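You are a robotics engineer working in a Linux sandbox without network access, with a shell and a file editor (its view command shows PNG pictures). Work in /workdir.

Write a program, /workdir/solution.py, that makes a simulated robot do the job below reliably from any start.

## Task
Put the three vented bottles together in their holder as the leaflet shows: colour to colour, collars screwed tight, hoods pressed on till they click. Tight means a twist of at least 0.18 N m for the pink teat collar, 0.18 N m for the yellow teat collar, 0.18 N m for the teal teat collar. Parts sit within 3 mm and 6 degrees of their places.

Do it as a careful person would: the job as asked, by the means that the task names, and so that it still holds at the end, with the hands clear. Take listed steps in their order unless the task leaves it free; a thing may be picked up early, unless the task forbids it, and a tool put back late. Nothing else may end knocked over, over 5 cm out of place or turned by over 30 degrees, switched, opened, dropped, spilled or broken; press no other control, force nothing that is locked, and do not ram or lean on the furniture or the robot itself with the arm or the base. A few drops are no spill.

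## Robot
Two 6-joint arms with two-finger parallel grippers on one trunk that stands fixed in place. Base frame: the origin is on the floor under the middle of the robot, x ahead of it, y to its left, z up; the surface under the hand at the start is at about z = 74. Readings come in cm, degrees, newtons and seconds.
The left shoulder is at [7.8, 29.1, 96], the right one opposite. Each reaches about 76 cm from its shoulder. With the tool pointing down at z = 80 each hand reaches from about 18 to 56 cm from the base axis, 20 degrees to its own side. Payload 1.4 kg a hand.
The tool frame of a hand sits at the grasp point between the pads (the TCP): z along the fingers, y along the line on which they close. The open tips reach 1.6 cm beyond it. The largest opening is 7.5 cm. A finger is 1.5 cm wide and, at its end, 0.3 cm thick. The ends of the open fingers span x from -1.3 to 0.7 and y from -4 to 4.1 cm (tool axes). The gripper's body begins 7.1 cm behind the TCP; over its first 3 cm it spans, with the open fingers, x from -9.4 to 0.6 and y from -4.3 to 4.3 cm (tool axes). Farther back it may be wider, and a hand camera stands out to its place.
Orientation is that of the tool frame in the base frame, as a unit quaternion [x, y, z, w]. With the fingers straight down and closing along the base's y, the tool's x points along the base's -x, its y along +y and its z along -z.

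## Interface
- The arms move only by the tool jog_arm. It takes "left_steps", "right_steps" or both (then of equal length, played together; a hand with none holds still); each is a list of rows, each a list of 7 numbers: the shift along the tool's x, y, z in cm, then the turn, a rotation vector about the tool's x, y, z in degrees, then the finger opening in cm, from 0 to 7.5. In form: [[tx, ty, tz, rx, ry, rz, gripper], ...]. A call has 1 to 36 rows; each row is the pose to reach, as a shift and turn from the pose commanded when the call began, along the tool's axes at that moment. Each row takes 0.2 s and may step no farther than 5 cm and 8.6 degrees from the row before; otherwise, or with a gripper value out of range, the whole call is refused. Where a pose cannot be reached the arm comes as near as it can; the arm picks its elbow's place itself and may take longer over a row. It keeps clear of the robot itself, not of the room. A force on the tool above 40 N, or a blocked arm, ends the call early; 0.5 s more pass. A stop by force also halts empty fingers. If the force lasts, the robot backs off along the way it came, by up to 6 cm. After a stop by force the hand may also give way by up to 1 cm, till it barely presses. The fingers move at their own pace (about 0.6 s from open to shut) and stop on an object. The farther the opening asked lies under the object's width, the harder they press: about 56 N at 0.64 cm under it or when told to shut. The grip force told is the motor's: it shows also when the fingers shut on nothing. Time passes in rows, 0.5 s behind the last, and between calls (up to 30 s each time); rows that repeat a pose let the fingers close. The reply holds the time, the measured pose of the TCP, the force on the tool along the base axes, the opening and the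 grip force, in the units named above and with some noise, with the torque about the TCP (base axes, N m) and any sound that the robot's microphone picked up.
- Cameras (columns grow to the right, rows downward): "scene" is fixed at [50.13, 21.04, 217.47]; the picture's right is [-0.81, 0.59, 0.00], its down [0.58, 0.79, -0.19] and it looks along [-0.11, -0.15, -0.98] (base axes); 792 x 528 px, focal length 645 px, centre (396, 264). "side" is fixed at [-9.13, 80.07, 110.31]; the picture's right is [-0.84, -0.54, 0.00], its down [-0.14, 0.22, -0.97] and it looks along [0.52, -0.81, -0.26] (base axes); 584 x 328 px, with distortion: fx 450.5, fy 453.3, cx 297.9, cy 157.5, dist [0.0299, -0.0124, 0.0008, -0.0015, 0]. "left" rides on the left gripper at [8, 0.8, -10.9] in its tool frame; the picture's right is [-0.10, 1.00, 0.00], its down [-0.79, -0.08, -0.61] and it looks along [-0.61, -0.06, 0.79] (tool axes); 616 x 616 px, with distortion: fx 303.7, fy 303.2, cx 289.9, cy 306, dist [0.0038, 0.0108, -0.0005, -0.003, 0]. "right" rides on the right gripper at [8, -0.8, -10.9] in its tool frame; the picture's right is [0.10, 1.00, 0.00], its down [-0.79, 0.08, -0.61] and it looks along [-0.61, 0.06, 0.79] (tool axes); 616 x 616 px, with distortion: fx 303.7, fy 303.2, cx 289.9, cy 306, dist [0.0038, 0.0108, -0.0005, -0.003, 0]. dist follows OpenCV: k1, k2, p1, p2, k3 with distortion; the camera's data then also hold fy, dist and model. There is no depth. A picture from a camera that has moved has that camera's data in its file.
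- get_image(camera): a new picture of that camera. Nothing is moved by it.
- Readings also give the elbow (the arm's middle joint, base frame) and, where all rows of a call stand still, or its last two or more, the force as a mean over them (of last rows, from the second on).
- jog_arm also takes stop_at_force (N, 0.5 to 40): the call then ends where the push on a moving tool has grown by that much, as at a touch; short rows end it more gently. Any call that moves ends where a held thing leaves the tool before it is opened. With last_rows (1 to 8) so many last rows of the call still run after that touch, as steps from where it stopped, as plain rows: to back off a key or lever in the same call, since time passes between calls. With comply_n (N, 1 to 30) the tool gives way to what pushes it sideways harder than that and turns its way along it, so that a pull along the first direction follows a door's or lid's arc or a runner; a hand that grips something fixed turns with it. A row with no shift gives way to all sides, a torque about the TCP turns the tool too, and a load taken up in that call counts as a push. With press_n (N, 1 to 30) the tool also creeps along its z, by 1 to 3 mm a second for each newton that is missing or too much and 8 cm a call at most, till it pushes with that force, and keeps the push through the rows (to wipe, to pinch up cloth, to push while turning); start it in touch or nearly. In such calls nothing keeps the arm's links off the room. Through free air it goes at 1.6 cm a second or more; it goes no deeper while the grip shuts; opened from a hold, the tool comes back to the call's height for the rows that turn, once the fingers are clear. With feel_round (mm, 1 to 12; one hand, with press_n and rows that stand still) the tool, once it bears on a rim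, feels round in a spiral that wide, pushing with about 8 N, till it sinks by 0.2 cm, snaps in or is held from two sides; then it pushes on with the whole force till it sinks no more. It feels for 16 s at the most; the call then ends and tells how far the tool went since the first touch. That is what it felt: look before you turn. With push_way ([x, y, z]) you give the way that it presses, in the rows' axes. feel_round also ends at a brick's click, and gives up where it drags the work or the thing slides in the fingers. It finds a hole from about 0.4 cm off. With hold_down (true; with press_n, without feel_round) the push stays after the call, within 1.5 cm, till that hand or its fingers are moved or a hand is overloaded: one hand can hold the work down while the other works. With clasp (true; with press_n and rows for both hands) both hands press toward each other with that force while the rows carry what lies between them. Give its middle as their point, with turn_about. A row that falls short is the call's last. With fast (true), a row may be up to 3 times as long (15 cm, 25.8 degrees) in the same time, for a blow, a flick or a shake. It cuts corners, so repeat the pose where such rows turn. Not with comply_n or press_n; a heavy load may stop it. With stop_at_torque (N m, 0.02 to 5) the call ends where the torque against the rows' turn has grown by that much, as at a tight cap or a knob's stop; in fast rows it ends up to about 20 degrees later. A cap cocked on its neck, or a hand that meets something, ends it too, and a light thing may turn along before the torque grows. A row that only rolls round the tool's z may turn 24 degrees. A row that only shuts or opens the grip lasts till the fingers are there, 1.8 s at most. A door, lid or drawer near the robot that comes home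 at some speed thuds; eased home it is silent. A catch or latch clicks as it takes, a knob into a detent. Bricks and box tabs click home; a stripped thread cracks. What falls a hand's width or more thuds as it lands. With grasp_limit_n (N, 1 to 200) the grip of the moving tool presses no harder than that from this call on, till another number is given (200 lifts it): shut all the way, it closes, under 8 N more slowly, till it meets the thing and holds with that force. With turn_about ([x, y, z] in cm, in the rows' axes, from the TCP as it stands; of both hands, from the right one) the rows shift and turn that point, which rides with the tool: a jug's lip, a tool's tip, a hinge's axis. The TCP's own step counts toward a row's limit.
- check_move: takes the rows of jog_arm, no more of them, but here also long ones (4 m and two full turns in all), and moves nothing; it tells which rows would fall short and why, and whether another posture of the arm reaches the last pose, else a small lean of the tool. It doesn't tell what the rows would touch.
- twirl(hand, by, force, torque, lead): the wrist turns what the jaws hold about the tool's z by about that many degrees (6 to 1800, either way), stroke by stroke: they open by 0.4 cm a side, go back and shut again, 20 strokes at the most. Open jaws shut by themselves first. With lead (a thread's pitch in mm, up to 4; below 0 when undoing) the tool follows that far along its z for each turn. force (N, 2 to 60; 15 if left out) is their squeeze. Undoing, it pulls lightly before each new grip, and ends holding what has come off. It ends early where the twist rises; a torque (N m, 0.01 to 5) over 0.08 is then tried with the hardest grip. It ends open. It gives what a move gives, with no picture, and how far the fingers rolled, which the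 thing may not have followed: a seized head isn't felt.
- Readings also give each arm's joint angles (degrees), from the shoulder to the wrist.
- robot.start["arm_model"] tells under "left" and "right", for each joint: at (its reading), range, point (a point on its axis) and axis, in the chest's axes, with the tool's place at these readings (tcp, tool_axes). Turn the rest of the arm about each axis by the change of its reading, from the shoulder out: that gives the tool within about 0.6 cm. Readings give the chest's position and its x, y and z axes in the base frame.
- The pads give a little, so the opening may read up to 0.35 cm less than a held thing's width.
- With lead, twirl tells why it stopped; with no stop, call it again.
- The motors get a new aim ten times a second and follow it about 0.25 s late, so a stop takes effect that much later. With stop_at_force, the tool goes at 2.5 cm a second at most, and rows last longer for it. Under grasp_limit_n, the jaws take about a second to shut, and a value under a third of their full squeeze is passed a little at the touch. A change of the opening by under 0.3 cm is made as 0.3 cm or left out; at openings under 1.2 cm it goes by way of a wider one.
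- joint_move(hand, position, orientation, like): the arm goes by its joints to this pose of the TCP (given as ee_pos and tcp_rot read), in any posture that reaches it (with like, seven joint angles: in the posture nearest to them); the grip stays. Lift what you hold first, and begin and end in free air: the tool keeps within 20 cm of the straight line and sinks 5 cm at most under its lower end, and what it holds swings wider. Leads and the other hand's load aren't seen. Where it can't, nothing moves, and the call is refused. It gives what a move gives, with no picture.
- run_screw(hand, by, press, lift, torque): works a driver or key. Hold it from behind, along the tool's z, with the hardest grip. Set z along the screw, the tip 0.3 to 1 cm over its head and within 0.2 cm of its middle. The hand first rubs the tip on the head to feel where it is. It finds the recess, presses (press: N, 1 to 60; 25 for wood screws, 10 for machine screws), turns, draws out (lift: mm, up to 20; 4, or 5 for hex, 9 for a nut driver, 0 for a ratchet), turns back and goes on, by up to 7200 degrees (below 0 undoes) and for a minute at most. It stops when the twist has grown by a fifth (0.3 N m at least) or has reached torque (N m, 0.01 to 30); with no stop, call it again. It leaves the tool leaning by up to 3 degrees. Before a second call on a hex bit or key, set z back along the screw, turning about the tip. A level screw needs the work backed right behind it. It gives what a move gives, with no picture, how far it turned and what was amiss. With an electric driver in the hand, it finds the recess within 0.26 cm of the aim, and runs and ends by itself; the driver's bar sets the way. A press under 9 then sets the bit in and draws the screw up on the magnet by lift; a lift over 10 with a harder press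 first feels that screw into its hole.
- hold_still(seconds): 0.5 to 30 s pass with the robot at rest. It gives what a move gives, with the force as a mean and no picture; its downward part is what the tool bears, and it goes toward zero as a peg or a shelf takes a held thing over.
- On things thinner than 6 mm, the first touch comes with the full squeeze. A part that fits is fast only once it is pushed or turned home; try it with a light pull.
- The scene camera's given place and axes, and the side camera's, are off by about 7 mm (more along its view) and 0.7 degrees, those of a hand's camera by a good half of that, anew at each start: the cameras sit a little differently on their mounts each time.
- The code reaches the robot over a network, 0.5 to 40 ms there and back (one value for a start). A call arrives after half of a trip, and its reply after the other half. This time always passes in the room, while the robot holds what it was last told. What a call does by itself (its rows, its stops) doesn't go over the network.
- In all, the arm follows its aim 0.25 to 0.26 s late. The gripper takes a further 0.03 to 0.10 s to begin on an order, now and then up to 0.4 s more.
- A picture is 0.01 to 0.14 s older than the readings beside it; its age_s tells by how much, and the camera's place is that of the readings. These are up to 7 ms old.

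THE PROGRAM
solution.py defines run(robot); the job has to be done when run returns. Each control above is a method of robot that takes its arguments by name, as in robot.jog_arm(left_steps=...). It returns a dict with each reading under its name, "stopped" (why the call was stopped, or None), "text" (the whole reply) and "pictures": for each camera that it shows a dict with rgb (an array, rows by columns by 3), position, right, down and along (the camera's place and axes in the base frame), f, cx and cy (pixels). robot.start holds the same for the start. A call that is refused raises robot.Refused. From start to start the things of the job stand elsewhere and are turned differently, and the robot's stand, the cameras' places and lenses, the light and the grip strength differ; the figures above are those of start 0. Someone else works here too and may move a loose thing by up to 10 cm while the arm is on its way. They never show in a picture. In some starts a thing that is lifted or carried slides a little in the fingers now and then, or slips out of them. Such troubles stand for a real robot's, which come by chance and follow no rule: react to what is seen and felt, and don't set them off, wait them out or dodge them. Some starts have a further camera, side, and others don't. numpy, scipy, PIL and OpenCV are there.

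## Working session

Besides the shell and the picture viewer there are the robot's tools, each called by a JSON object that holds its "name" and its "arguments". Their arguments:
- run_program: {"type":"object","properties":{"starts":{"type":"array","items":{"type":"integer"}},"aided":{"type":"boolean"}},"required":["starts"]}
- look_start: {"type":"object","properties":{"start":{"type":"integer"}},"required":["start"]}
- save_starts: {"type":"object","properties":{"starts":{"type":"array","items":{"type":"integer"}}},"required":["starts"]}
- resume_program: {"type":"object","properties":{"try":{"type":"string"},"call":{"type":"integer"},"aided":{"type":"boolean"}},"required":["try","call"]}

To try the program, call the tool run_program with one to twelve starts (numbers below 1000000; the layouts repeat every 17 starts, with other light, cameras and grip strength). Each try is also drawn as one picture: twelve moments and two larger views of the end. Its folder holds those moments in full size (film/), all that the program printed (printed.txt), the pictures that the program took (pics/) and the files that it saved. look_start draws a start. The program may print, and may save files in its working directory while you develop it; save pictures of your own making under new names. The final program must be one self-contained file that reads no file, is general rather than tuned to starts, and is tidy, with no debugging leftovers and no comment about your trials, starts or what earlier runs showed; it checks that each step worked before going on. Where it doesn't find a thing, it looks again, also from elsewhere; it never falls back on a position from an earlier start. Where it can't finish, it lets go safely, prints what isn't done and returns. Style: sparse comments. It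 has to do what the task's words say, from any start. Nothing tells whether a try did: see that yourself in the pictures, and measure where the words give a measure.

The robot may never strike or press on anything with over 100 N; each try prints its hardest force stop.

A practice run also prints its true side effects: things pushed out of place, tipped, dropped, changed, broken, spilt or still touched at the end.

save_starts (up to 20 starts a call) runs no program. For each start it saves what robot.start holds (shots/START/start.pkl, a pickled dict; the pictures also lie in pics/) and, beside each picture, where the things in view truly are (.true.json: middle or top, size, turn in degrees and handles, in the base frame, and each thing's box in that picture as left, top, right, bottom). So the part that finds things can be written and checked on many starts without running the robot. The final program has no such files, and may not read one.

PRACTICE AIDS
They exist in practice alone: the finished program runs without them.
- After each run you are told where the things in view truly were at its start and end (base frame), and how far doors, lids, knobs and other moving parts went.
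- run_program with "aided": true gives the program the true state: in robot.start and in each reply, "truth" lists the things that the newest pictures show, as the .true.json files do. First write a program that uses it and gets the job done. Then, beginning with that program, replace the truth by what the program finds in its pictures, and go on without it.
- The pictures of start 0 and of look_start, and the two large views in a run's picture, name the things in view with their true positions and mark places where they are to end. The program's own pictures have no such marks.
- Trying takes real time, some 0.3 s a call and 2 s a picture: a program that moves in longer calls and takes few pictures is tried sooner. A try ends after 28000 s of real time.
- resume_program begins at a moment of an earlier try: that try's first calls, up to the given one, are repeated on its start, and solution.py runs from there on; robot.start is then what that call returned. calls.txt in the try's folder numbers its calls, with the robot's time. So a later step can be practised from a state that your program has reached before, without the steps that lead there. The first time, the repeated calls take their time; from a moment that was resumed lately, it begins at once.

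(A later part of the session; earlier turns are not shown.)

```bash
cd /workdir/dev; wc -l p[0-9]_*.py; cat p8_job.py
```

```text
   58 p1_geom.py
  132 p2_view.py
   78 p3_holder.py
  209 p4_arm.py
  174 p5_rig.py
  291 p6_parts.py
  369 p7_scene.py
  385 p8_job.py
 1696 total


# ---------------------------------------------------------------- the job

THREAD_TURN, THREAD_PITCH = 660, 0.4
TIGHT = 0.38
ATTEMPTS = 5


class Job(Scene):
    def plan(self, part):
        """The arm, the tool axes and the sideways offset with which a part can be picked up and set in its place."""
        kind = part.kind
        pinch, seat = part.point(kind.pinch), np.r_[self.hole(part.colour), kind.seat + kind.pinch]
        for arm in sorted(self.arms, key=lambda arm: arm.distance(pinch)):
            options = []
            for lean in range(15, 50, 5):
                placing = self.stance(arm, lambda h: pinching(seat, attitude(h, lean)), kind.rim + 2.8 - kind.seat,
                                      kind.opening, self.stack(part.colour) + [part], self.holder[2])[0]
                for offset in (0, 0.5, 1.0) if kind.pinch < 2 and pinch[0] < 27 else (0,):
                    cost, heading = self.stance(arm, lambda h: pinching(pinch, attitude(h, lean), offset),
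                                                self.headroom(part), min(kind.opening + offset, OPEN), [part])
                    if cost + placing < np.inf:
                        options.append((cost + placing + ((lean - 25) / 12) ** 2 + 2 * offset, heading, lean, offset))
            if options:
                _, heading, lean, offset = min(options)
                note('   plan', part, arm.name, np.array(min(options)), arm.azimuth(pinch), arm.distance(pinch))  #D
                return arm, attitude(heading, lean), offset
        raise Trouble(f"no hand can take the {part} to its place")

    @staticmethod
    def headroom(part):
        return 9.8 if part.kind is VENT else part.height - part.kind.pinch + 2.2

    def pick(self, part):
        kind = part.kind
        for _ in range(5):
            if part.foot is None:
                self.search(part, part.home)
            arm, axes, offset = self.plan(part)
            arm.width, part.home = min(kind.opening + offset, OPEN), part.foot
            self.travel(arm, *pinching(part.point(part.height + 2.2), axes, offset))
            view = self.look(arm)
            if self.notice(view):
                continue
            seen, view = self.shape(part), self.clear_view(view, part)
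            for spread, doubt in (([1, 1, 0.08, 1, 1], 0.8), ([1, 1, 0.6, 0.5, 0.5], 0.3)):
                seen, quality = fit_part(view, seen, spread, doubt, lowest=STAND_TOP if kind is VENT else 0)
            note('   pick', part, seen.foot - part.foot, quality, off(seen))  #D
            part.foot = seen.foot if quality > 0.5 else None
            if quality > 0.5 and np.linalg.norm(seen.foot - part.home) < (0.4 if seen.foot[0] < 32 else 1):
                break
        else:
            raise Trouble(f"the {part} does not stay where it is seen")
        position = pinching(part.point(kind.pinch), axes, offset)[0]
        (self.settle if kind is VENT else self.creep)(arm, position + (part.height - kind.pinch + 1.2) * UP, axes)
        for higher in (0, 0.25, 0.5):
            self.creep(arm, position + higher * UP, axes)
            self.grip(arm, 0, kind.squeeze)
            note('   grip', arm.tool()[0] - position, arm.opening)  #D
            if kind is not VENT or arm.opening < kind.width + 0.45:
                break
            self.grip(arm, arm.opening + 0.7)  # the fingertips have caught the flange
        if abs(arm.opening - kind.width) > 0.45:
            self.let_go(arm, part)
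            raise Trouble(f"the {part} was not gripped")
        position, axes = arm.tool()
        arm.take(part, part.foot - axes[:, 1] * ((part.point(kind.pinch) - position) @ axes[:, 1]), part.axis)
        self.rise(arm, 9.8 if kind is VENT else 4)
        return arm

    def let_go(self, arm, part):
        """Opens the hand and draws it up clear of a part."""
        arm.held = None
        self.grip(arm, min(max(part.kind.opening, arm.opening + 1.5), OPEN))
        top = max(other.point(other.height)[2] for other in self.stack(part.colour) + [part]
                  if np.linalg.norm(other.foot[:2] - part.foot[:2]) < 2)
        self.rise(arm, max(top + 3 - arm.tool()[0][2], 3))

    def approach(self, arm, spot, low, high):
        """The heading in which the held part can be lowered on a spot between these heights, or None."""
        part = arm.held
        return self.stance(arm, lambda h: arm.carrying(np.r_[spot, low], h), high - low, part.kind.opening,
                           self.stack(part.colour), self.holder[2])[1]

    def put(self, arm):
        """Sets the held part in its place; where it hangs up, tries again a little to the side."""
        part = arm.held
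        seat, high = self.seat(part.colour), part.kind.rim + 2.5
        heading = self.approach(arm, seat, part.kind.seat, high)
        if heading is None:
            raise Trouble(f"the {part} cannot be brought to its place as it is held")
        self.travel(arm, *arm.carrying(np.r_[seat, high], heading))
        for nudge in ([0, 0], [0, 0], [-0.15, 0], [0.15, 0], [0, 0.15], [0, -0.15], [-0.3, 0], [0.3, 0]):
            self.line_up(arm, heading, rot([0, 0, heading])[:2, :2] @ nudge)
            if self.lower(arm):
                self.let_go(arm, part)
                return self.check(arm, part)
        raise Trouble(f"the {part} does not go down into its place")

    def line_up(self, arm, heading, nudge):
        """Brings the held part upright just over its seat, watched by both hands."""
        part, kind = arm.held, arm.held.kind
        for attempt in range(7):
            front = self.look(arm)
            seat = self.see_seat(front, part.colour) + nudge
            self.see_held(arm, front)
            miss, tilt = np.linalg.norm(part.foot[:2] - seat), tilt_of(part.axis)
            note('   over', part, part.foot[:2] - seat, part.foot[2] - kind.poise, tilt, off(part, seat))  #D
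            if attempt and miss < kind.play + 0.025 * attempt and tilt < 2 + 0.3 * attempt and part.foot[2] < kind.poise + 0.5:
                return
            height = kind.poise if miss < 0.7 and tilt < 5 else kind.rim + 1.5
            if part.foot[2] < kind.rim < height:
                self.rise(arm, height - part.foot[2])
            self.settle(arm, *arm.carrying(np.r_[seat, height], heading))
        raise Trouble(f"the {part} cannot be lined up")

    def lower(self, arm):
        """Lowers the held part straight down, and tells whether it went all the way."""
        part, kind, (position, axes) = arm.held, arm.held.kind, arm.tool(arm.goal)
        position = position - (position + axes @ arm.hold[0])[2] * UP
        stages = [(kind.rim - 1.0, 0)] if kind.poise > kind.rim else []
        for height, push in stages + [(kind.seat + 0.25, 0) if kind is VENT else (kind.seat, 2)]:
            self.creep(arm, position + height * UP, axes, 0.7, push)
            note('   down', part.foot[:2] - self.seat(part.colour), part.foot[2] - height, arm.force)  #D
            if part.foot[2] > height + (0.38 if kind is COLLAR else 0.55):
                self.creep(arm, position + (kind.poise + 0.3) * UP, axes)
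                return False
        self.play(arm, [arm.goal])
        return True

    def free_spots(self, arm):
        """Places on the table with room for the held part, those in easy reach of the hand first."""
        grid = np.array(list(itertools.product(range(28, 57, 4), range(-44, 45, 4), [TABLE + 7])), float)
        stand = [np.linalg.norm(grid[:, :2] - slot, axis=1) - 5.3 for slot in self.stand]
        gaps = np.min([self.gaps(grid - 5 * UP, self.carried(arm))] + stand, 0)
        return sorted(grid[gaps > 5, :2], key=lambda spot: np.linalg.norm(spot - [40, arm.side * 18]))

    def put_back(self, arm):
        """Stands the held part where it was picked up, or else on a free spot."""
        part = arm.held
        for foot in [np.r_[part.home[:2], part.kind.rest]] + [np.r_[spot, TABLE] for spot in self.free_spots(arm)]:
            high = foot[2] + self.headroom(part) + 1
            heading = self.approach(arm, foot[:2], foot[2], high)
            if heading is not None:
                self.travel(arm, *arm.carrying(np.r_[foot[:2], high], heading))
                self.creep(arm, *arm.carrying(foot + 0.2 * UP, heading))
                return self.let_go(arm, part)
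        raise Trouble(f"there is no room to put the {part} down")

    def check(self, arm, part):
        """Looks whether a part sits in its place, and notes it as placed or loose."""
        views, part.placed = [self.look(arm)], False
        expected = self.shape(part).at(np.r_[self.see_seat(views[0], part.colour), part.kind.seat])
        if not self.other(arm).parked:
            views.append(self.side_view(arm, part))
        for view in views:
            seen, quality = fit_part(self.clear_view(view, expected), expected, [0.2, 0.2, 0.4, 3, 3], 0.6,
                                     lowest=VENT.rim if part.kind is VENT else HOLDER_TOP + 0.3)
            shift = seen.point(part.kind.pinch) - expected.point(part.kind.pinch)
            note('   check', part, shift, tilt_of(seen.axis), quality, off(part.at(seen.foot, seen.axis)))  #D
            part.foot, part.axis = seen.foot, seen.axis
            if quality < 0.45 or np.linalg.norm(shift[:2]) > 0.5 or abs(shift[2]) > 0.5 or tilt_of(seen.axis) > 7:
                raise Trouble(f"the {part} does not sit in its place")
        part.placed = True
        self.set_holder(self.holder)

    def install(self, part):
        self.put(self.holding(part) or self.pick(part))

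    def turning(self, arm, point, lean, first, last, step=6):
        """Joint angles that turn the pinch about a vertical through a point, between two headings."""
        path = [None]
        for heading in np.linspace(first, last, int(abs(last - first) / step) + 2):
            path.append(arm.solve(*pinching(point, attitude(heading, lean)), path[-1], margin=1))
            if path[-1] is None:
                raise Trouble(f"the {arm.name} hand cannot turn there")
        return path[1:]

    def screw(self, collar):
        """Runs a collar down its thread in the holder, then tightens it with the other hand on the bottle."""
        bottle = self.parts["bottle", collar.colour]
        point = np.r_[self.hole(collar.colour), COLLAR.seat + 0.55]
        arm = min(self.arms, key=lambda arm: arm.distance(point))
        azimuth = arm.azimuth(point)
        for lean, span in ((20, 70), (25, 70), (25, 55), (30, 55), (30, 40), (35, 40), (35, 25)):
            poses = [pinching(point, attitude(azimuth + offset, lean)) for offset in np.linspace(-span, span, 9)]
            ends = [arm.solve(*poses[k]) for k in (0, -1)] + [arm.solve(poses[-1][0] + 7.5 * UP, poses[-1][1])]
            if (all(joints is not None for joints in ends) and min(ends[0][2], ends[1][2]) > 45
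                    and self.room(arm, poses, 6.5, self.stack(collar.colour)).min() > 0.55):
                break
        first, last = azimuth + span, azimuth - span
        note('   screw', arm.name, lean, span, arm.distance(point))  #D
        arm.width = 6.5
        self.travel(arm, *pinching(point + 6.8 * UP, attitude(first, lean)))
        point[:2] = self.see_seat(self.look(arm), collar.colour)
        self.settle(arm, *pinching(point + 6 * UP, attitude(first, lean)), 0.15)
        self.creep(arm, *pinching(point - collar.sunk * UP, attitude(first, lean)))
        while True:
            self.grip(arm, 0)
            if abs(arm.opening - COLLAR.width) > 0.35:
                self.let_go(arm, collar)
                raise Trouble(f"the {collar} was not gripped for turning")
            stroke = np.clip(THREAD_TURN - collar.turned, 30, 2 * span)
            path = self.turning(arm, point - collar.sunk * UP, lean, first, first - stroke)
            self.play(arm, path[:1] * 3 + path + path[-1:] * 4, [4, 8] + [11] * (len(path) + 2) + [6, 0, 0])
            collar.turned += stroke
            collar.sunk = min(collar.turned / 360 * THREAD_PITCH, 0.6)
            note('   stroke', collar.turned, arm.tool()[0] + arm.tool()[1][:, 2] - point, arm.torque)  #D
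            if collar.turned >= THREAD_TURN:
                break
            self.grip(arm, 6.5)
            path = self.turning(arm, point - collar.sunk * UP, lean, last, first, 7.5)
            self.play(arm, path + path[-1:])
        arm.take(bottle, bottle.foot, UP)
        bottle.placed = False
        mark('run down ' + collar.colour)  #D
        self.tighten(arm, collar)

    def tighten(self, arm, collar):
        """Lifts the bottle by its collar, twists the two against each other and sets the bottle back."""
        bottle, helper = arm.held, self.other(arm)
        self.rise(arm, 5, 1.0)
        foot = [31, arm.side * 8, 91.5] + (arm.tool()[0] - arm.read[0]) * [1, 1, 0]
        self.travel(arm, *arm.carrying(foot, arm.azimuth(foot) + 20))
        axes = attitude(helper.azimuth(foot), 80)
        helper.width = OPEN
        self.cross(helper, *pinching(bottle.point(2.2) - 7 * axes[:, 2], axes))
        view, whole = self.look(helper), self.whole(bottle.colour)
        arm.screen(view)
        seen, quality = max((fit_part(view, whole.at(whole.foot - drop * UP, whole.axis), [1, 1, 1, 3, 3], 1.2)
                             for drop in (0, 1.2)), key=lambda fit: fit[1])
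        note('   meet', seen.foot - bottle.foot, seen.axis, quality, off(bottle.at(seen.foot, seen.axis)))  #D
        if quality < 0.3:
            raise Trouble(f"the {helper.name} hand does not see the {bottle}")
        try:
            self.creep(helper, *pinching(seen.point(2.2) - 4 * axes[:, 2], axes))
            self.creep(helper, *pinching(seen.point(2.2), axes))
            self.grip(helper, 0, 35)
            note('   helper', helper.opening, helper.force, arm.force)  #D
            mark('both ' + collar.colour)  #D
            if abs(helper.opening - BOTTLE.width) < 0.45:
                collar.fast = self.twist(arm, collar)
        finally:
            self.grip(helper, OPEN)
            self.attempt(self.anchor, helper)
            self.creep(helper, *pinching(seen.point(2.2) - 7 * axes[:, 2], axes), 2)
        self.put(arm)
        if not collar.fast:
            raise Trouble(f"the {collar} has not come tight")

    def twist(self, arm, collar):
        """Turns the held collar by small steps until both wrists feel that it is tight."""
        def moment(hand):
            return hand.torque[2] - np.cross(hand.tool()[1][:, 2], hand.force)[2] / 100

        def turn(angle):
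            self.play(arm, [arm.solve(*pinching(point, rot([0, 0, -angle]) @ axes), arm.goal, margin=0.5)] * 3)

        helper, (position, axes) = self.other(arm), arm.tool(arm.goal)
        point, angle, idle, tight = position + axes[:, 2], 0.0, moment(helper), False
        while not tight and angle < 70:
            angle += 2.5 if moment(arm) < TIGHT / 2 else 1.0
            turn(angle)
            tight = moment(arm) > TIGHT and idle - moment(helper) > 0.27 or moment(arm) > 0.65
            note('   twist', angle, moment(arm), idle - moment(helper), arm.force, helper.force, wrap(heading_of(arm.tool()[1]) - heading_of(axes)))  #D
        note(turns(collar))  #D
        turn(angle - 4)
        return tight

    def press(self, hood):
        """Pushes on the top of a hood with the shut fingers until it clicks."""
        top = hood.point(hood.height)
        arm = min(self.arms, key=lambda arm: arm.distance(top))

        def touching(point, axes):
            return point - axes @ [0.5, 0, 1.55], axes

        options = []
        for lean in range(10, 36, 5):
            cost, heading = self.stance(arm, lambda h: touching(top, attitude(h, lean)), 3.5, 0, self.stack(hood.colour),
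                                        self.holder[2])
            options.append((cost + ((lean - 10) / 10) ** 2, lean, heading))
        cost, lean, heading = min(options)
        if heading is None:
            raise Trouble(f"no hand can press on the {hood}")
        axes, arm.width = attitude(heading, lean), OPEN
        self.travel(arm, *touching(top + 3 * UP, axes))
        top[:2] = self.see_seat(self.look(arm), hood.colour)
        self.grip(arm, 0, 20)
        self.settle(arm, *touching(top + 1.2 * UP, axes), 0.12)
        self.creep(arm, *touching(top, axes), 0.5)
        self.heard, force = "", 4
        while force < 28 and not hood.fast:
            force += 2.5
            self.play(arm, [arm.goal] * 4, force)
            hood.fast = "snap" in self.heard or "click" in self.heard
            note('   press', lean, force, arm.force, arm.tool()[0] - touching(top, axes)[0], hood.fast)  #D
        self.play(arm, [arm.goal] * 4, np.linspace(force, 0, 4))
        self.rise(arm, 3)
        self.grip(arm, OPEN)
        self.check(arm, hood)
        if not hood.fast:
            raise Trouble(f"the {hood} has not clicked")

    def recover(self):
        """Gets both hands out of the way after a step went wrong, and looks where the holder is."""
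        for arm in self.arms:
            part = arm.held
            if part:
                self.grip(arm, 0, part.kind.squeeze)
                if arm.opening < part.kind.width / 2:
                    part.home, part.foot, arm.held = part.foot, None, None
            if not arm.parked:
                arm.barred.append(arm.tool())
                if not arm.held:
                    self.grip(arm, min(arm.opening + 2.2, OPEN))
                self.attempt(self.anchor, arm)
                if self.room(arm, [arm.tool()], arm.opening, laden=True)[0] < 2:
                    self.rise(arm, max(arm.held.kind.rim + 2 - arm.held.foot[2], 1) if arm.held else 3)
        self.park_both()
        holder = find_holder(self.overview())
        if holder is not None and (np.abs(wrap(holder - self.holder)) > [1.2, 1.2, 5]).any():
            self.set_holder(holder)

    def steps(self):
        """The leaflet's steps in their order, each as what to do and to which part."""
        steps = []
        for name in KINDS:
            side = np.sign(sum(part.foot[1] for part in self.known() if part.name == name))
            for colour in sorted(COLOURS, key=lambda colour: self.hole(colour)[1] * side):
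                steps.append((self.install, self.parts[name, colour]))
                if name in ("collar", "hood"):
                    steps.append((self.screw if name == "collar" else self.press, self.parts[name, colour]))
        return steps

    def undone(self):
        return [(step, part) for step, part in self.steps() if not (part.placed if step == self.install else part.fast)]

    def work(self):
        steps, failures, abandoned = self.steps(), {}, set()
        while True:
            undone = self.undone()
            step, part = next((item for item in steps if item in undone and item[1].colour not in abandoned), (None, None))
            if not all([self.empty(arm) for arm in self.arms if arm.held is not part]) or step is None:
                return
            mark(f'{step.__name__} {part.name} {part.colour}')  #D
            if not self.attempt(step, part):
                inspect(part)  #D
                failures[step, part] = failures.get((step, part), 0) + 1
                if failures[step, part] == ATTEMPTS:
                    abandoned.add(part.colour)
                steps.sort(key=lambda item: (list(KINDS).index(item[1].name), item[1] is part and not self.holding(part)))
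                self.attempt(self.recover)
                if self.holding(part) and failures[step, part] % 2 == 0:
                    self.empty(self.holding(part))

    def empty(self, arm):
        """Tries to put down what a hand holds, and tells whether the hand is free."""
        for _ in range(3):
            if arm.held and not self.attempt(self.put_back, arm):
                self.attempt(self.recover)
        return not arm.held

    def attempt(self, step, *arguments):
        try:
            step(*arguments)
        except (Trouble, self.robot.Refused) as trouble:
            print(f"A step went wrong: {trouble}.")
            note('TROUBLE', trouble)  #D
            return False
        return True

    def perform(self):
        if self.attempt(self.prepare):
            self.attempt(self.explore)
            self.work()
        self.attempt(self.park_both)
        missing = [f"the {part} is not " + ("fastened" if part.placed else "in its place") for part in self.parts.values()
                   if not part.placed or part.kind in (COLLAR, HOOD) and not part.fast]
        print("Not done: " + "; ".join(missing) + "." if missing else "All three bottles are put together.")


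def run(robot):
    Job(robot).perform()
```

```bash
cd /workdir/dev; cat p1_geom.py p2_view.py p3_holder.py p4_arm.py
```

```text
"""Assembles three vented baby bottles in their holder: bottles, vent tubes, collars, hoods."""
import copy
import itertools
from typing import NamedTuple

import cv2
import numpy as np
from scipy.ndimage import gaussian_filter1d
from scipy.optimize import least_squares
from scipy.spatial.transform import Rotation

TABLE = 74.0
COLOURS = ("pink", "yellow", "teal")
UP = np.array([0.0, 0.0, 1.0])
OPEN = 7.5


class Trouble(Exception):
    """A step did not work out."""


def rot(vector):
    return cv2.Rodrigues(np.radians(np.asarray(vector, float)))[0]


def rotvec(matrix):
    return Rotation.from_matrix(matrix).as_rotvec(degrees=True)


def unit(vector):
    return vector / np.linalg.norm(vector, axis=-1, keepdims=True)


def wrap(angle):
    return (angle + 180.0) % 360.0 - 180.0


def bearing(vector):
    return float(np.degrees(np.arctan2(vector[1], vector[0])))


def attitude(heading, lean):
    """Tool pointing down with level jaws, its tip leaning towards the heading."""
    return rot([0, 0, heading]) @ rot([0, -lean, 0]) @ np.diag([-1.0, 1.0, -1.0])


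def heading_of(axes):
    return bearing(axes[:, 1]) - 90.0


def upright(axis):
    """The smallest turn that takes the vertical to this axis."""
    return rot(unit(np.array([-axis[1], axis[0] + 1e-12, 0])) * tilt_of(axis))


def tilt_of(axis):
    return float(np.degrees(np.arccos(np.clip(axis[2], -1, 1))))


# ---------------------------------------------------------------- pictures

def ramp(value, low, high):
    return np.clip((value - low) / (high - low), 0, 1)


class View:
    """One picture, with its colour maps and the pose of its camera."""

    def __init__(self, picture):
        self.rgb = cv2.GaussianBlur(picture["rgb"].astype(np.float32), (0, 0), 0.6)
        self.size = np.array(self.rgb.shape[1::-1])
        self.position = np.array(picture["position"], float)
        axes = np.array([picture["right"], picture["down"], picture["along"]], float).T
        self.axes = Rotation.from_matrix(axes).as_matrix()
        self.focal = np.array([picture["f"], picture.get("fy", picture["f"])], float)
        self.centre = np.array([picture["cx"], picture["cy"]], float)
        self.dist = np.array(picture.get("dist", [0] * 5), float)
        self.hidden = np.zeros(self.rgb.shape[:2], np.float32)
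        hsv = cv2.cvtColor(cv2.GaussianBlur(self.rgb, (0, 0), 0.7) / 255, cv2.COLOR_RGB2HSV)
        hue, sat, val = hsv[..., 0], hsv[..., 1], hsv[..., 2]
        red = wrap(hue)
        lit = ramp(val, 0.06, 0.12)
        yellowness = (np.minimum(red, 50) - 30) / 10 + (sat - 0.6) / 0.2
        self.maps = {
            "pink": ramp(red, -50, -40) * ramp(red, 14, 6) * ramp(sat, 0.16, 0.28) * lit,
            "yellow": ramp(yellowness, 1.0, 1.6) * ramp(red, 30, 34) * ramp(red, 70, 60) * lit,
            "teal": ramp(hue, 110, 140) * ramp(hue, 192, 186) * ramp(sat, 0.2, 0.35) * lit,
            "blue": ramp(hue, 184, 192) * ramp(hue, 235, 225) * ramp(sat, 0.2, 0.35) * lit,
            "pale": ramp(sat, 0.45, 0.33) * ramp(val, 0.2, 0.3),
            "wood": ramp(red, 12, 18) * ramp(red, 46, 42) * ramp(sat, 0.25, 0.35),
        }

    def project(self, points, position=None, axes=None):
        local = (points - (self.position if position is None else position)) @ (self.axes if axes is None else axes)
        depth = np.maximum(local[..., 2], 0.5)
        x, y = np.clip(local[..., 0] / depth, -3, 3), np.clip(local[..., 1] / depth, -3, 3)
        r, (k1, k2, p1, p2, k3) = x * x + y * y, self.dist
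        gain = 1 + r * (k1 + r * (k2 + r * k3))
        bent = np.stack([x * gain + 2 * p1 * x * y + p2 * (r + 2 * x * x),
                         y * gain + p1 * (r + 2 * y * y) + 2 * p2 * x * y], -1)
        return bent * self.focal + self.centre

    def ground(self, pixel, height):
        """Where the ray through a pixel comes down to this height, or None."""
        ray = self.axes @ np.r_[(pixel - self.centre) / self.focal, 1]
        return self.position + ray * (height - self.position[2]) / ray[2] if unit(ray)[2] < -0.2 else None

    def sample(self, image, pixels):
        grid = pixels.reshape(-1, pixels.shape[-2], 2).astype(np.float32)
        values = cv2.remap(image, grid, None, cv2.INTER_LINEAR, borderMode=cv2.BORDER_REPLICATE)
        return values.reshape(pixels.shape[:-1] + image.shape[2:])

    def visible(self, pixels):
        inside = ((pixels > 3) & (pixels < self.size - 4)).all(-1)
        return inside & (self.sample(self.hidden, pixels) < 0.01)

    def hide(self, shapes, margin):
        """Masks the convex hulls of these sets of pixels, with a margin."""
        mask = np.zeros_like(self.hidden)
        for pixels in shapes:
            cv2.fillConvexPoly(mask, cv2.convexHull(np.round(8 * pixels).astype(np.int32)), 1, shift=3)
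        self.hidden = np.maximum(self.hidden, cv2.dilate(mask, np.ones((2 * margin + 1,) * 2)))

    def edges(self, pixels, normals, colour, reach):
        """Offset along each outward normal to where the colour ends, and the strength of that edge."""
        steps = np.arange(-reach - 2.5, reach + 2.51, 0.25)
        line = pixels[:, None] + steps[None, :, None] * normals[:, None]
        slope = np.linalg.norm(gaussian_filter1d(self.sample(self.rgb, line), 2.5, axis=1, order=1), axis=2) * 4
        score = slope[:, 10:-10]
        if colour:
            share = self.sample(self.maps[colour], line)
            score = score * np.clip(share[:, :-20] - share[:, 20:], 0, 1) ** 0.5
        steps = steps[10:-10]
        best = (score * np.exp(-0.5 * (steps / reach) ** 2)).argmax(1)
        rows = np.arange(len(best))
        for _ in range(4):
            near = np.clip(best[:, None] + [0, -1, 1], 0, len(steps) - 1)
            best = near[rows, slope[rows[:, None], near + 10].argmax(1)]
        before, peak, after = (slope[rows, best + 10 + k] for k in (-1, 0, 1))
        fine = np.clip(0.5 * (before - after) / np.minimum(before - 2 * peak + after, -1e-6), -0.5, 0.5)
        strength = np.where((best > 0) & (best < len(steps) - 1), score[rows, best], 0)
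        return steps[best] + 0.25 * fine, strength


def circle(radius, height, angles):
    return np.stack([radius * np.cos(angles), radius * np.sin(angles), np.full(len(angles), height)], -1)


def fit_outline(view, outline, place, start, spread, reaches):
    """Fits the pose parameters of a model to the edges in a picture.

    outline(x) lists (points, tangents, outward directions, colour) in the model's frame, and
    place(x, points) gives their pixels. Returns the parameters, their covariance, the share of
    the visible outline that lies on edges, and the share that is visible.
    """
    x, spread = np.array(start, float), np.array(spread, float)
    information, matched, shown = np.diag(spread ** -2), 0.0, 0.0
    for reach in reaches:
        points, targets, normals, found, seen = [], [], [], [], []
        for where, tangent, outward, colour in outline(x):
            pixels = place(x, where)
            along = place(x, where + 0.01 * tangent) - pixels
            normal = unit(along[:, ::-1] * [1, -1] + 1e-12)
            normal *= np.where(((place(x, where + 0.01 * outward) - pixels) * normal).sum(1) < 0, -1, 1)[:, None]
            colour = None if colour == "pale" and reach < 3.5 else colour
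            offset, strength = view.edges(pixels, normal, colour, reach)
            target = pixels + offset[:, None] * normal
            clear = view.visible(pixels) & view.visible(target)
            points.append(where)
            targets.append(target)
            normals.append(normal)
            seen.append(clear)
            found.append(clear & (strength > 3) & (colour is not None or reach < 5))
        points, targets, normals, found, seen = map(np.concatenate, (points, targets, normals, found, seen))
        if found.sum() < 10:
            return x, np.diag(spread ** 2), 0.0, seen.mean()
        points, targets, normals = points[found], targets[found], normals[found]

        def misfit(trial):
            return ((place(trial, points) - targets) * normals).sum(1)

        slopes = np.stack([(misfit(x + 1e-3 * step) - misfit(x)) / 1e-3 for step in np.eye(len(x))], 1)
        for _ in range(6):
            miss = misfit(x)
            weight = 1 / (1 + (miss / max(0.5, reach / 4)) ** 2) / max(1.0, reach / 3) ** 2
            information = slopes.T @ (slopes * weight[:, None]) + np.diag(spread ** -2)
            x = x - np.linalg.solve(information, slopes.T @ (weight * miss) + (x - start) / spread ** 2)
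        matched, shown = (np.abs(misfit(x)) < 1.2).sum() / seen.sum(), seen.mean()
    return x, np.linalg.inv(information), matched, shown


# ---------------------------------------------------------------- the holder

HOLDER_TOP = TABLE + 3.7
HOLE_AT = dict(zip(COLOURS, (-8.0, 0.0, 8.0)))
RING = (2.82, 3.43)


def holder_outline():
    angles = np.radians(np.arange(0, 360, 6))
    radial, tangent = circle(1, 0, angles), circle(1, 0, angles + np.pi / 2)
    outline = [(circle(radius, 0, angles) + [at, 0, 0], tangent, side * radial, colour)
               for colour, at in HOLE_AT.items() for radius, side in zip(RING, (-1, 1))]
    for half, along, across, count in ((11.5, [1, 0, 0], [0, 4.0, 0], 30), (3.5, [0, 1, 0], [12.0, 0, 0], 12)):
        run = np.linspace(-half, half, count)[:, None] * along
        for side in (-1, 1):
            out = np.tile(side * np.array(across), (count, 1))
            outline.append((run + out, np.tile(along, (count, 1)), out, None))
    return outline


HOLDER_OUTLINE = holder_outline()


def on_holder(holder, points):
    """Base coordinates of points given from the middle of the holder's top; holder is (x, y, yaw)."""
    return np.asarray(points, float) @ rot([0, 0, holder[2]]).T + [holder[0], holder[1], HOLDER_TOP]


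def fit_holder(view, guess, reaches, needed):
    """Refines the holder's pose; the quality suffers if less than the needed share of it is in sight."""
    holder, _, matched, shown = fit_outline(view, lambda x: HOLDER_OUTLINE, lambda x, p: view.project(on_holder(x, p)),
                                            guess, [3, 3, 15], reaches)
    return holder, matched * min(1, shown / needed)


def find_holder(view):
    """Looks for the three coloured rings in a row, anywhere on the table."""
    cell = 0.25
    xs, ys = np.arange(15, 75, cell), np.arange(-40, 40, cell)
    grid = np.stack([*np.meshgrid(xs, ys, indexing="ij"), np.full((len(xs), len(ys)), HOLDER_TOP)], -1)
    pixels = view.project(grid)
    radius = np.hypot(*np.mgrid[-18:19, -18:19]) * cell
    ring, beside = np.abs(radius - 3.1) < 0.35, (np.abs(radius - 4.1) < 0.3) | (np.abs(radius - 2.0) < 0.3)
    kernel = (ring / ring.sum() - beside / beside.sum()).astype(np.float32)
    rings = {c: cv2.dilate(cv2.filter2D(view.sample(view.maps[c], pixels), -1, kernel), np.ones((3, 3)))
             for c in COLOURS}
    trials = []
    for yaw in range(-180, 180, 2):
        total = 0
        for colour, at in HOLE_AT.items():
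            shift = np.round(-at / cell * rot([0, 0, yaw])[:2, 0]).astype(int)
            total = total + np.sqrt(np.maximum(np.roll(rings[colour], shift, (0, 1)), 0))
        i, j = np.unravel_index(total.argmax(), total.shape)
        trials.append((total[i, j], xs[i], ys[j], yaw))
    holder, quality = fit_holder(view, max(trials)[1:], (4, 3, 2), 0.4)
    return holder if quality > 0.45 else None


def camera_from_holder(view, holder, slack):
    """The camera's true pose from the holder's outline; slack is how far off its aim may be, in degrees."""
    angles = np.radians(np.arange(0, 360, 12))
    rings = {c: on_holder(holder, circle(3.12, 0, angles) + [at, 0, 0]) for c, at in HOLE_AT.items()}
    soft = {c: cv2.GaussianBlur(view.maps[c], (0, 0), 1.5) - cv2.GaussianBlur(view.maps[c], (0, 0), 8) for c in COLOURS}
    aims = [[a, b, 0] for a in np.arange(-slack, slack + 0.1, 0.6) for b in np.arange(-slack, slack + 0.1, 0.6)]
    scores = [sum(view.sample(soft[c], view.project(rings[c], axes=view.axes @ rot(aim))).sum() for c in COLOURS)
              for aim in aims]
    aimed = view.axes @ rot(aims[int(np.argmax(scores))])
    middle = on_holder(holder, [0, 0, 0])

    def pose(x):
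        return middle + rot(x[3:]) @ (view.position - middle) + x[:3], rot(x[3:]) @ aimed

    x, cover, matched, shown = fit_outline(view, lambda x: HOLDER_OUTLINE,
                                           lambda x, p: view.project(on_holder(holder, p), *pose(x)),
                                           np.zeros(6), [3, 3, 3, 8, 8, 8], (14, 10, 7, 4, 3, 2, 2))
    return (*pose(x), cover) if matched > 0.6 and shown > 0.55 else None


# ---------------------------------------------------------------- the arms

JOINTS = [0, 1, 3, 4, 5, 6]
PIVOT = np.array([40.0, 0.0, 80.0])
# Joint zeros, shift and turn of the arm's foot, sag of the three lifting joints, camera mount.
ERROR_SPREAD = np.array([2, 2.5, 2.5, 5, 3, 3] + [2.5, 2.5, 1.5, 1.5, 1.5, 2.5] + [0.6] * 3 + [0.06] * 3 + [0.15] * 3)
STIFFNESS = np.array([80, 80, 80, 10, 10, 10.0])
FINGER_BACK = np.array([[0.6, 0.32], [0, 0.42], [-0.6, 0.52], [-1.2, 0.61], [-2, 0.9], [-5, 2.11]])


def finger_outline(width):
    """Outer front edge and inner rear edge of each finger, in the tool frame."""
    outline = []
    for side in (-1, 1):
        def outer(z):
            return np.stack([0.62 - 0.016 * z, side * (width / 2 + np.interp(-z, -FINGER_BACK[:, 0], FINGER_BACK[:, 1])), z], 1)

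        def inner(z):
            return np.stack([np.interp(-z, [-0.3, 0.5, 3.5], [-1.41, -2.18, -4.71]), side * (width / 2 - 0.056 - 0.05 * z), z], 1)

        for edge, z, out in ((outer, np.linspace(0.5, -4.9, 28), side), (inner, np.linspace(0.2, -3.4, 20), -side)):
            outline.append((edge(z), edge(z - 0.05) - edge(z + 0.05), np.tile([0, out, 0], (len(z), 1)), "finger"))
    return outline


class Arm:
    """Kinematics of one arm, as its motors tell them and as they truly are."""

    def __init__(self, name, start):
        model, chest = start["arm_model"][name], np.array(start["chest position"])
        self.name = name
        self.side = 1 if name == "left" else -1
        self.zero = np.array(model["at"], float)[JOINTS]
        self.limits = np.array(model["range"], float)[JOINTS]
        self.points = np.array(model["point"], float)[JOINTS] + chest
        self.directions = unit(np.array(model["axis"], float)[JOINTS])
        self.tip = np.array(model["tcp"]) + chest
        self.tip_axes = Rotation.from_matrix(np.array(model["tool_axes"]).T).as_matrix()
        self.error = np.zeros(len(ERROR_SPREAD))
        self.width = OPEN
        self.held = self.hold = None
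        self.parked = self.adrift = False
        self.parking = np.array([28.0, self.side * 40, 101]), attitude(self.side * 20, 5)
        self.barred = []
        self.update(start)
        self.aim = self.goal = self.joints
        self.drag, self.sag, self.trim = np.zeros((3, 6))
        self.friction = np.array([0.22, 0.78, 0.58, 0.43, 0.45, 0.44])
        view = View(start["pictures"][name])
        position, axes = self.chain(self.joints)[:2]
        self.mount = axes.T @ (view.position - position), axes.T @ view.axes
        self.given_mount = self.mount

    def update(self, reply):
        self.read = (np.array(reply[self.name + "_ee_pos"], float),
                     Rotation.from_quat(reply[self.name + "_tcp_rot"]).as_matrix())
        angles = np.array(reply[self.name + "_joint angles"], float)[JOINTS]
        position, _, points, directions = self.chain(angles)
        slopes = np.radians(np.cross(directions, position - points).T)
        self.joints = angles + slopes.T @ np.linalg.solve(slopes @ slopes.T + 0.04 * np.eye(3), self.read[0] - position)
        self.opening = float(reply[self.name + "_width"])
        self.squeeze = float(reply[self.name + "_grasp_force"])
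        self.force = np.array(reply[self.name + "_ft_force"], float)
        self.torque = np.array(reply[self.name + "_wrist_torque"], float)
        if self.held:
            position, axes = self.tool()
            self.held.foot, self.held.axis = position + axes @ self.hold[0], axes @ self.hold[1]

    def learn(self, steps):
        """Adapts the friction and sag of the joints to where a free move, ending in these steps, came to rest."""
        lag = np.clip(self.goal - self.joints, -1, 1) * (steps * self.drag > 1.5) * (np.abs(self.drag) > 0.99)
        self.friction = np.clip(self.friction + 0.12 * lag * self.drag, 0.1, 2.5)
        self.sag = self.sag + 0.08 * lag

    def take(self, part, foot, axis):
        """Notes that this part, now at this pose, rides with the tool."""
        position, axes = self.tool()
        self.held, self.hold = part, (axes.T @ (foot - position), axes.T @ axis)
        part.foot, part.axis = foot, axis

    def carrying(self, foot, heading):
        """The tool pose that stands the held part upright on this point."""
        axes = attitude(heading, 25)
        axes = upright(axes @ self.hold[1]).T @ axes
        return foot - axes @ self.hold[0], axes

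    def chain(self, joints):
        axes, shift, points, directions = np.eye(3), np.zeros(3), [], []
        for point, direction, angle in zip(self.points, self.directions, joints - self.zero):
            points.append(axes @ point + shift)
            directions.append(axes @ direction)
            axes = axes @ rot(direction * angle)
            shift = points[-1] - axes @ point
        return axes @ self.tip + shift, axes @ self.tip_axes, np.array(points), np.array(directions)

    def true_chain(self, joints, error=None):
        error = self.error if error is None else error
        upper, fore, hand = np.radians(np.cumsum(joints[1:4]))
        loads = np.array([np.sin(upper) + np.sin(fore), np.sin(fore), np.sin(hand)])
        position, axes, points, directions = self.chain(joints + error[:6] + np.r_[0, error[12:15] * loads, 0, 0])
        turn = rot(error[9:12])
        shift = PIVOT - turn @ PIVOT + error[6:9]
        return turn @ position + shift, turn @ axes, points @ turn.T + shift, directions @ turn.T

    def give(self, joints, push):
        """How far the joints yield, in degrees, when the fingertips push with this force."""
        position, axes, points, directions = self.true_chain(joints)
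        return np.degrees(np.cross(directions, position + axes[:, 2] - points) @ push / 100 / STIFFNESS)

    def tool(self, joints=None, error=None):
        return self.true_chain(self.joints if joints is None else joints, error)[:2]

    def camera(self, joints=None, error=None):
        error = self.error if error is None else error
        position, axes = self.tool(joints, error)
        return position + axes @ (self.mount[0] + error[15:18]), axes @ rot(error[18:21]) @ self.mount[1]

    def finger(self, side):
        """One finger as convex sets of corners, in the tool frame."""
        tip = [[0.65, -0.1, 1.7], [-0.7, -0.1, 1.7], [0.65, 0.35, 1.7], [-1.5, -0.1, 0.3], [-2.5, -0.1, -1.2],
               [0.7, 0.65, -1.2]]
        root = [[0.7, 0.65, -1.2], [-1.5, -0.1, 0.3], [-7, -0.1, -6.3], [0.75, -0.1, -7], [0.75, 2.45, -7],
                [0.7, 2.45, -5.6]]
        return [(np.array(shape) + [0, self.opening / 2, 0]) * [1, side, 1] for shape in (tip, root)]

    def mark(self, view):
        """Gives a picture of this hand its true pose, and masks what the gripper hides."""
        body = np.array(list(itertools.product([0.8], (-6.5, 6.5), (-6.3, -11))))
        view.hide([view.project(shape, *self.mount) for shape in [body] + self.finger(-1) + self.finger(1)], 2)
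        view.position, view.axes = self.camera()

    def screen(self, view):
        """Masks what this hand hides of its load in the other hand's picture."""
        position, axes = self.tool()
        body = np.array(list(itertools.product((-9.4, 0.8), (-4.5, 4.5), (-7, -14))))
        shapes = [body] + self.finger(np.sign((view.position - position) @ axes[:, 1]))
        view.hide([view.project(shape @ axes.T + position) for shape in shapes], 3)

    def azimuth(self, position):
        return bearing(position - self.points[0])

    def distance(self, position):
        return np.linalg.norm((position - self.points[0])[:2])

    def penalty(self, position, axes):
        """The extra cost of a pose that is close to those in which something went wrong."""
        return sum(6 for at, facing in self.barred
                   if np.linalg.norm(at - position) < 8 and np.linalg.norm(rotvec(facing.T @ axes)) < 12)

    def solve(self, position, axes, guess=None, margin=3.0):
        """Joint readings at which the tool truly has this pose, or None."""
        if guess is None:
            azimuth = self.azimuth(position)
            guess = [-self.side * azimuth, 25, 90, 65 - tilt_of(-axes[:, 2]), 90,
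                     self.side * wrap(heading_of(axes) - azimuth)]
        joints = np.array(guess, float)
        for _ in range(30):
            at, facing, points, directions = self.true_chain(joints)
            miss = np.r_[position - at, 20 * cv2.Rodrigues(axes @ facing.T)[0].ravel()]
            if np.abs(miss).max() < 0.003:
                free = min((joints - self.limits[:, 0]).min(), (self.limits[:, 1] - joints).min())
                return joints if free > margin and joints[2] > 25 else None
            slopes = np.vstack([np.cross(directions, at - points).T, 20 * directions.T])
            step = np.degrees(np.linalg.solve(slopes.T @ slopes + 0.3 * np.eye(6), slopes.T @ miss))
            joints += step * min(1, 25 / np.abs(step).max())
            joints[2] = max(joints[2], 15)
        return None

    def fit_mount(self, views):
        """Finds how the camera sits on the hand from the open fingers in its pictures."""
        blend = View({"rgb": np.mean([view.rgb for view in views], 0), "position": self.given_mount[0],
                      **dict(zip(("right", "down", "along"), self.given_mount[1].T)),
                      "f": views[0].focal[0], "fy": views[0].focal[1], "dist": views[0].dist,
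                      "cx": views[0].centre[0], "cy": views[0].centre[1]})
        level = np.log(cv2.GaussianBlur(2.5 * blend.rgb.max(2) - 1.5 * blend.rgb.min(2), (0, 0), 0.7) + 20)
        blend.maps["finger"] = -level
        outline = finger_outline(OPEN)
        points, outward = (np.concatenate([part[k] for part in outline]) for k in (0, 2))
        rise = cv2.Sobel(cv2.GaussianBlur(level, (0, 0), 2), -1, 1, 0)
        shifts = np.stack(np.meshgrid(*[np.arange(-1.3, 1.31, 0.13)] * 3), -1).reshape(-1, 3)
        scores = (blend.sample(rise, blend.project(points[None] - shifts[:, None])) * outward[:, 1]).sum(1)

        def pose(x):
            return blend.position + x[:3], rot(x[3:]) @ blend.axes

        x, _, matched, _ = fit_outline(blend, lambda x: outline, lambda x, p: blend.project(p, *pose(x)),
                                       np.r_[shifts[scores.argmax()], 0, 0, 0], [0.5] * 3 + [0.25] * 3, (5, 3, 2, 2))
        if matched < 0.5:
            raise Trouble(f"the {self.name} camera does not show its fingers clearly")
        self.mount = pose(x)

    def fit_error(self, sights, middle):
        """Fits the arm's errors to camera poses measured on the holder; returns each sight's misfit."""
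        play = np.diag([0.06] * 3 + [0.12] * 3) ** 2
        scales = [np.linalg.inv(np.linalg.cholesky(4 * cover + play)) for *_, cover in sights]

        def misfit(scaled):
            rows = []
            for (joints, position, axes, _), scale in zip(sights, scales):
                at, facing = self.camera(joints, scaled * ERROR_SPREAD)
                turn = axes @ facing.T
                rows.append(scale @ np.r_[position - middle - turn @ (at - middle), rotvec(turn)])
            return np.r_[np.ravel(rows), scaled]

        result = least_squares(misfit, self.error / ERROR_SPREAD, max_nfev=8)
        self.error = result.x * ERROR_SPREAD
        return np.linalg.norm(result.fun[:-len(ERROR_SPREAD)].reshape(-1, 6), axis=1)
```

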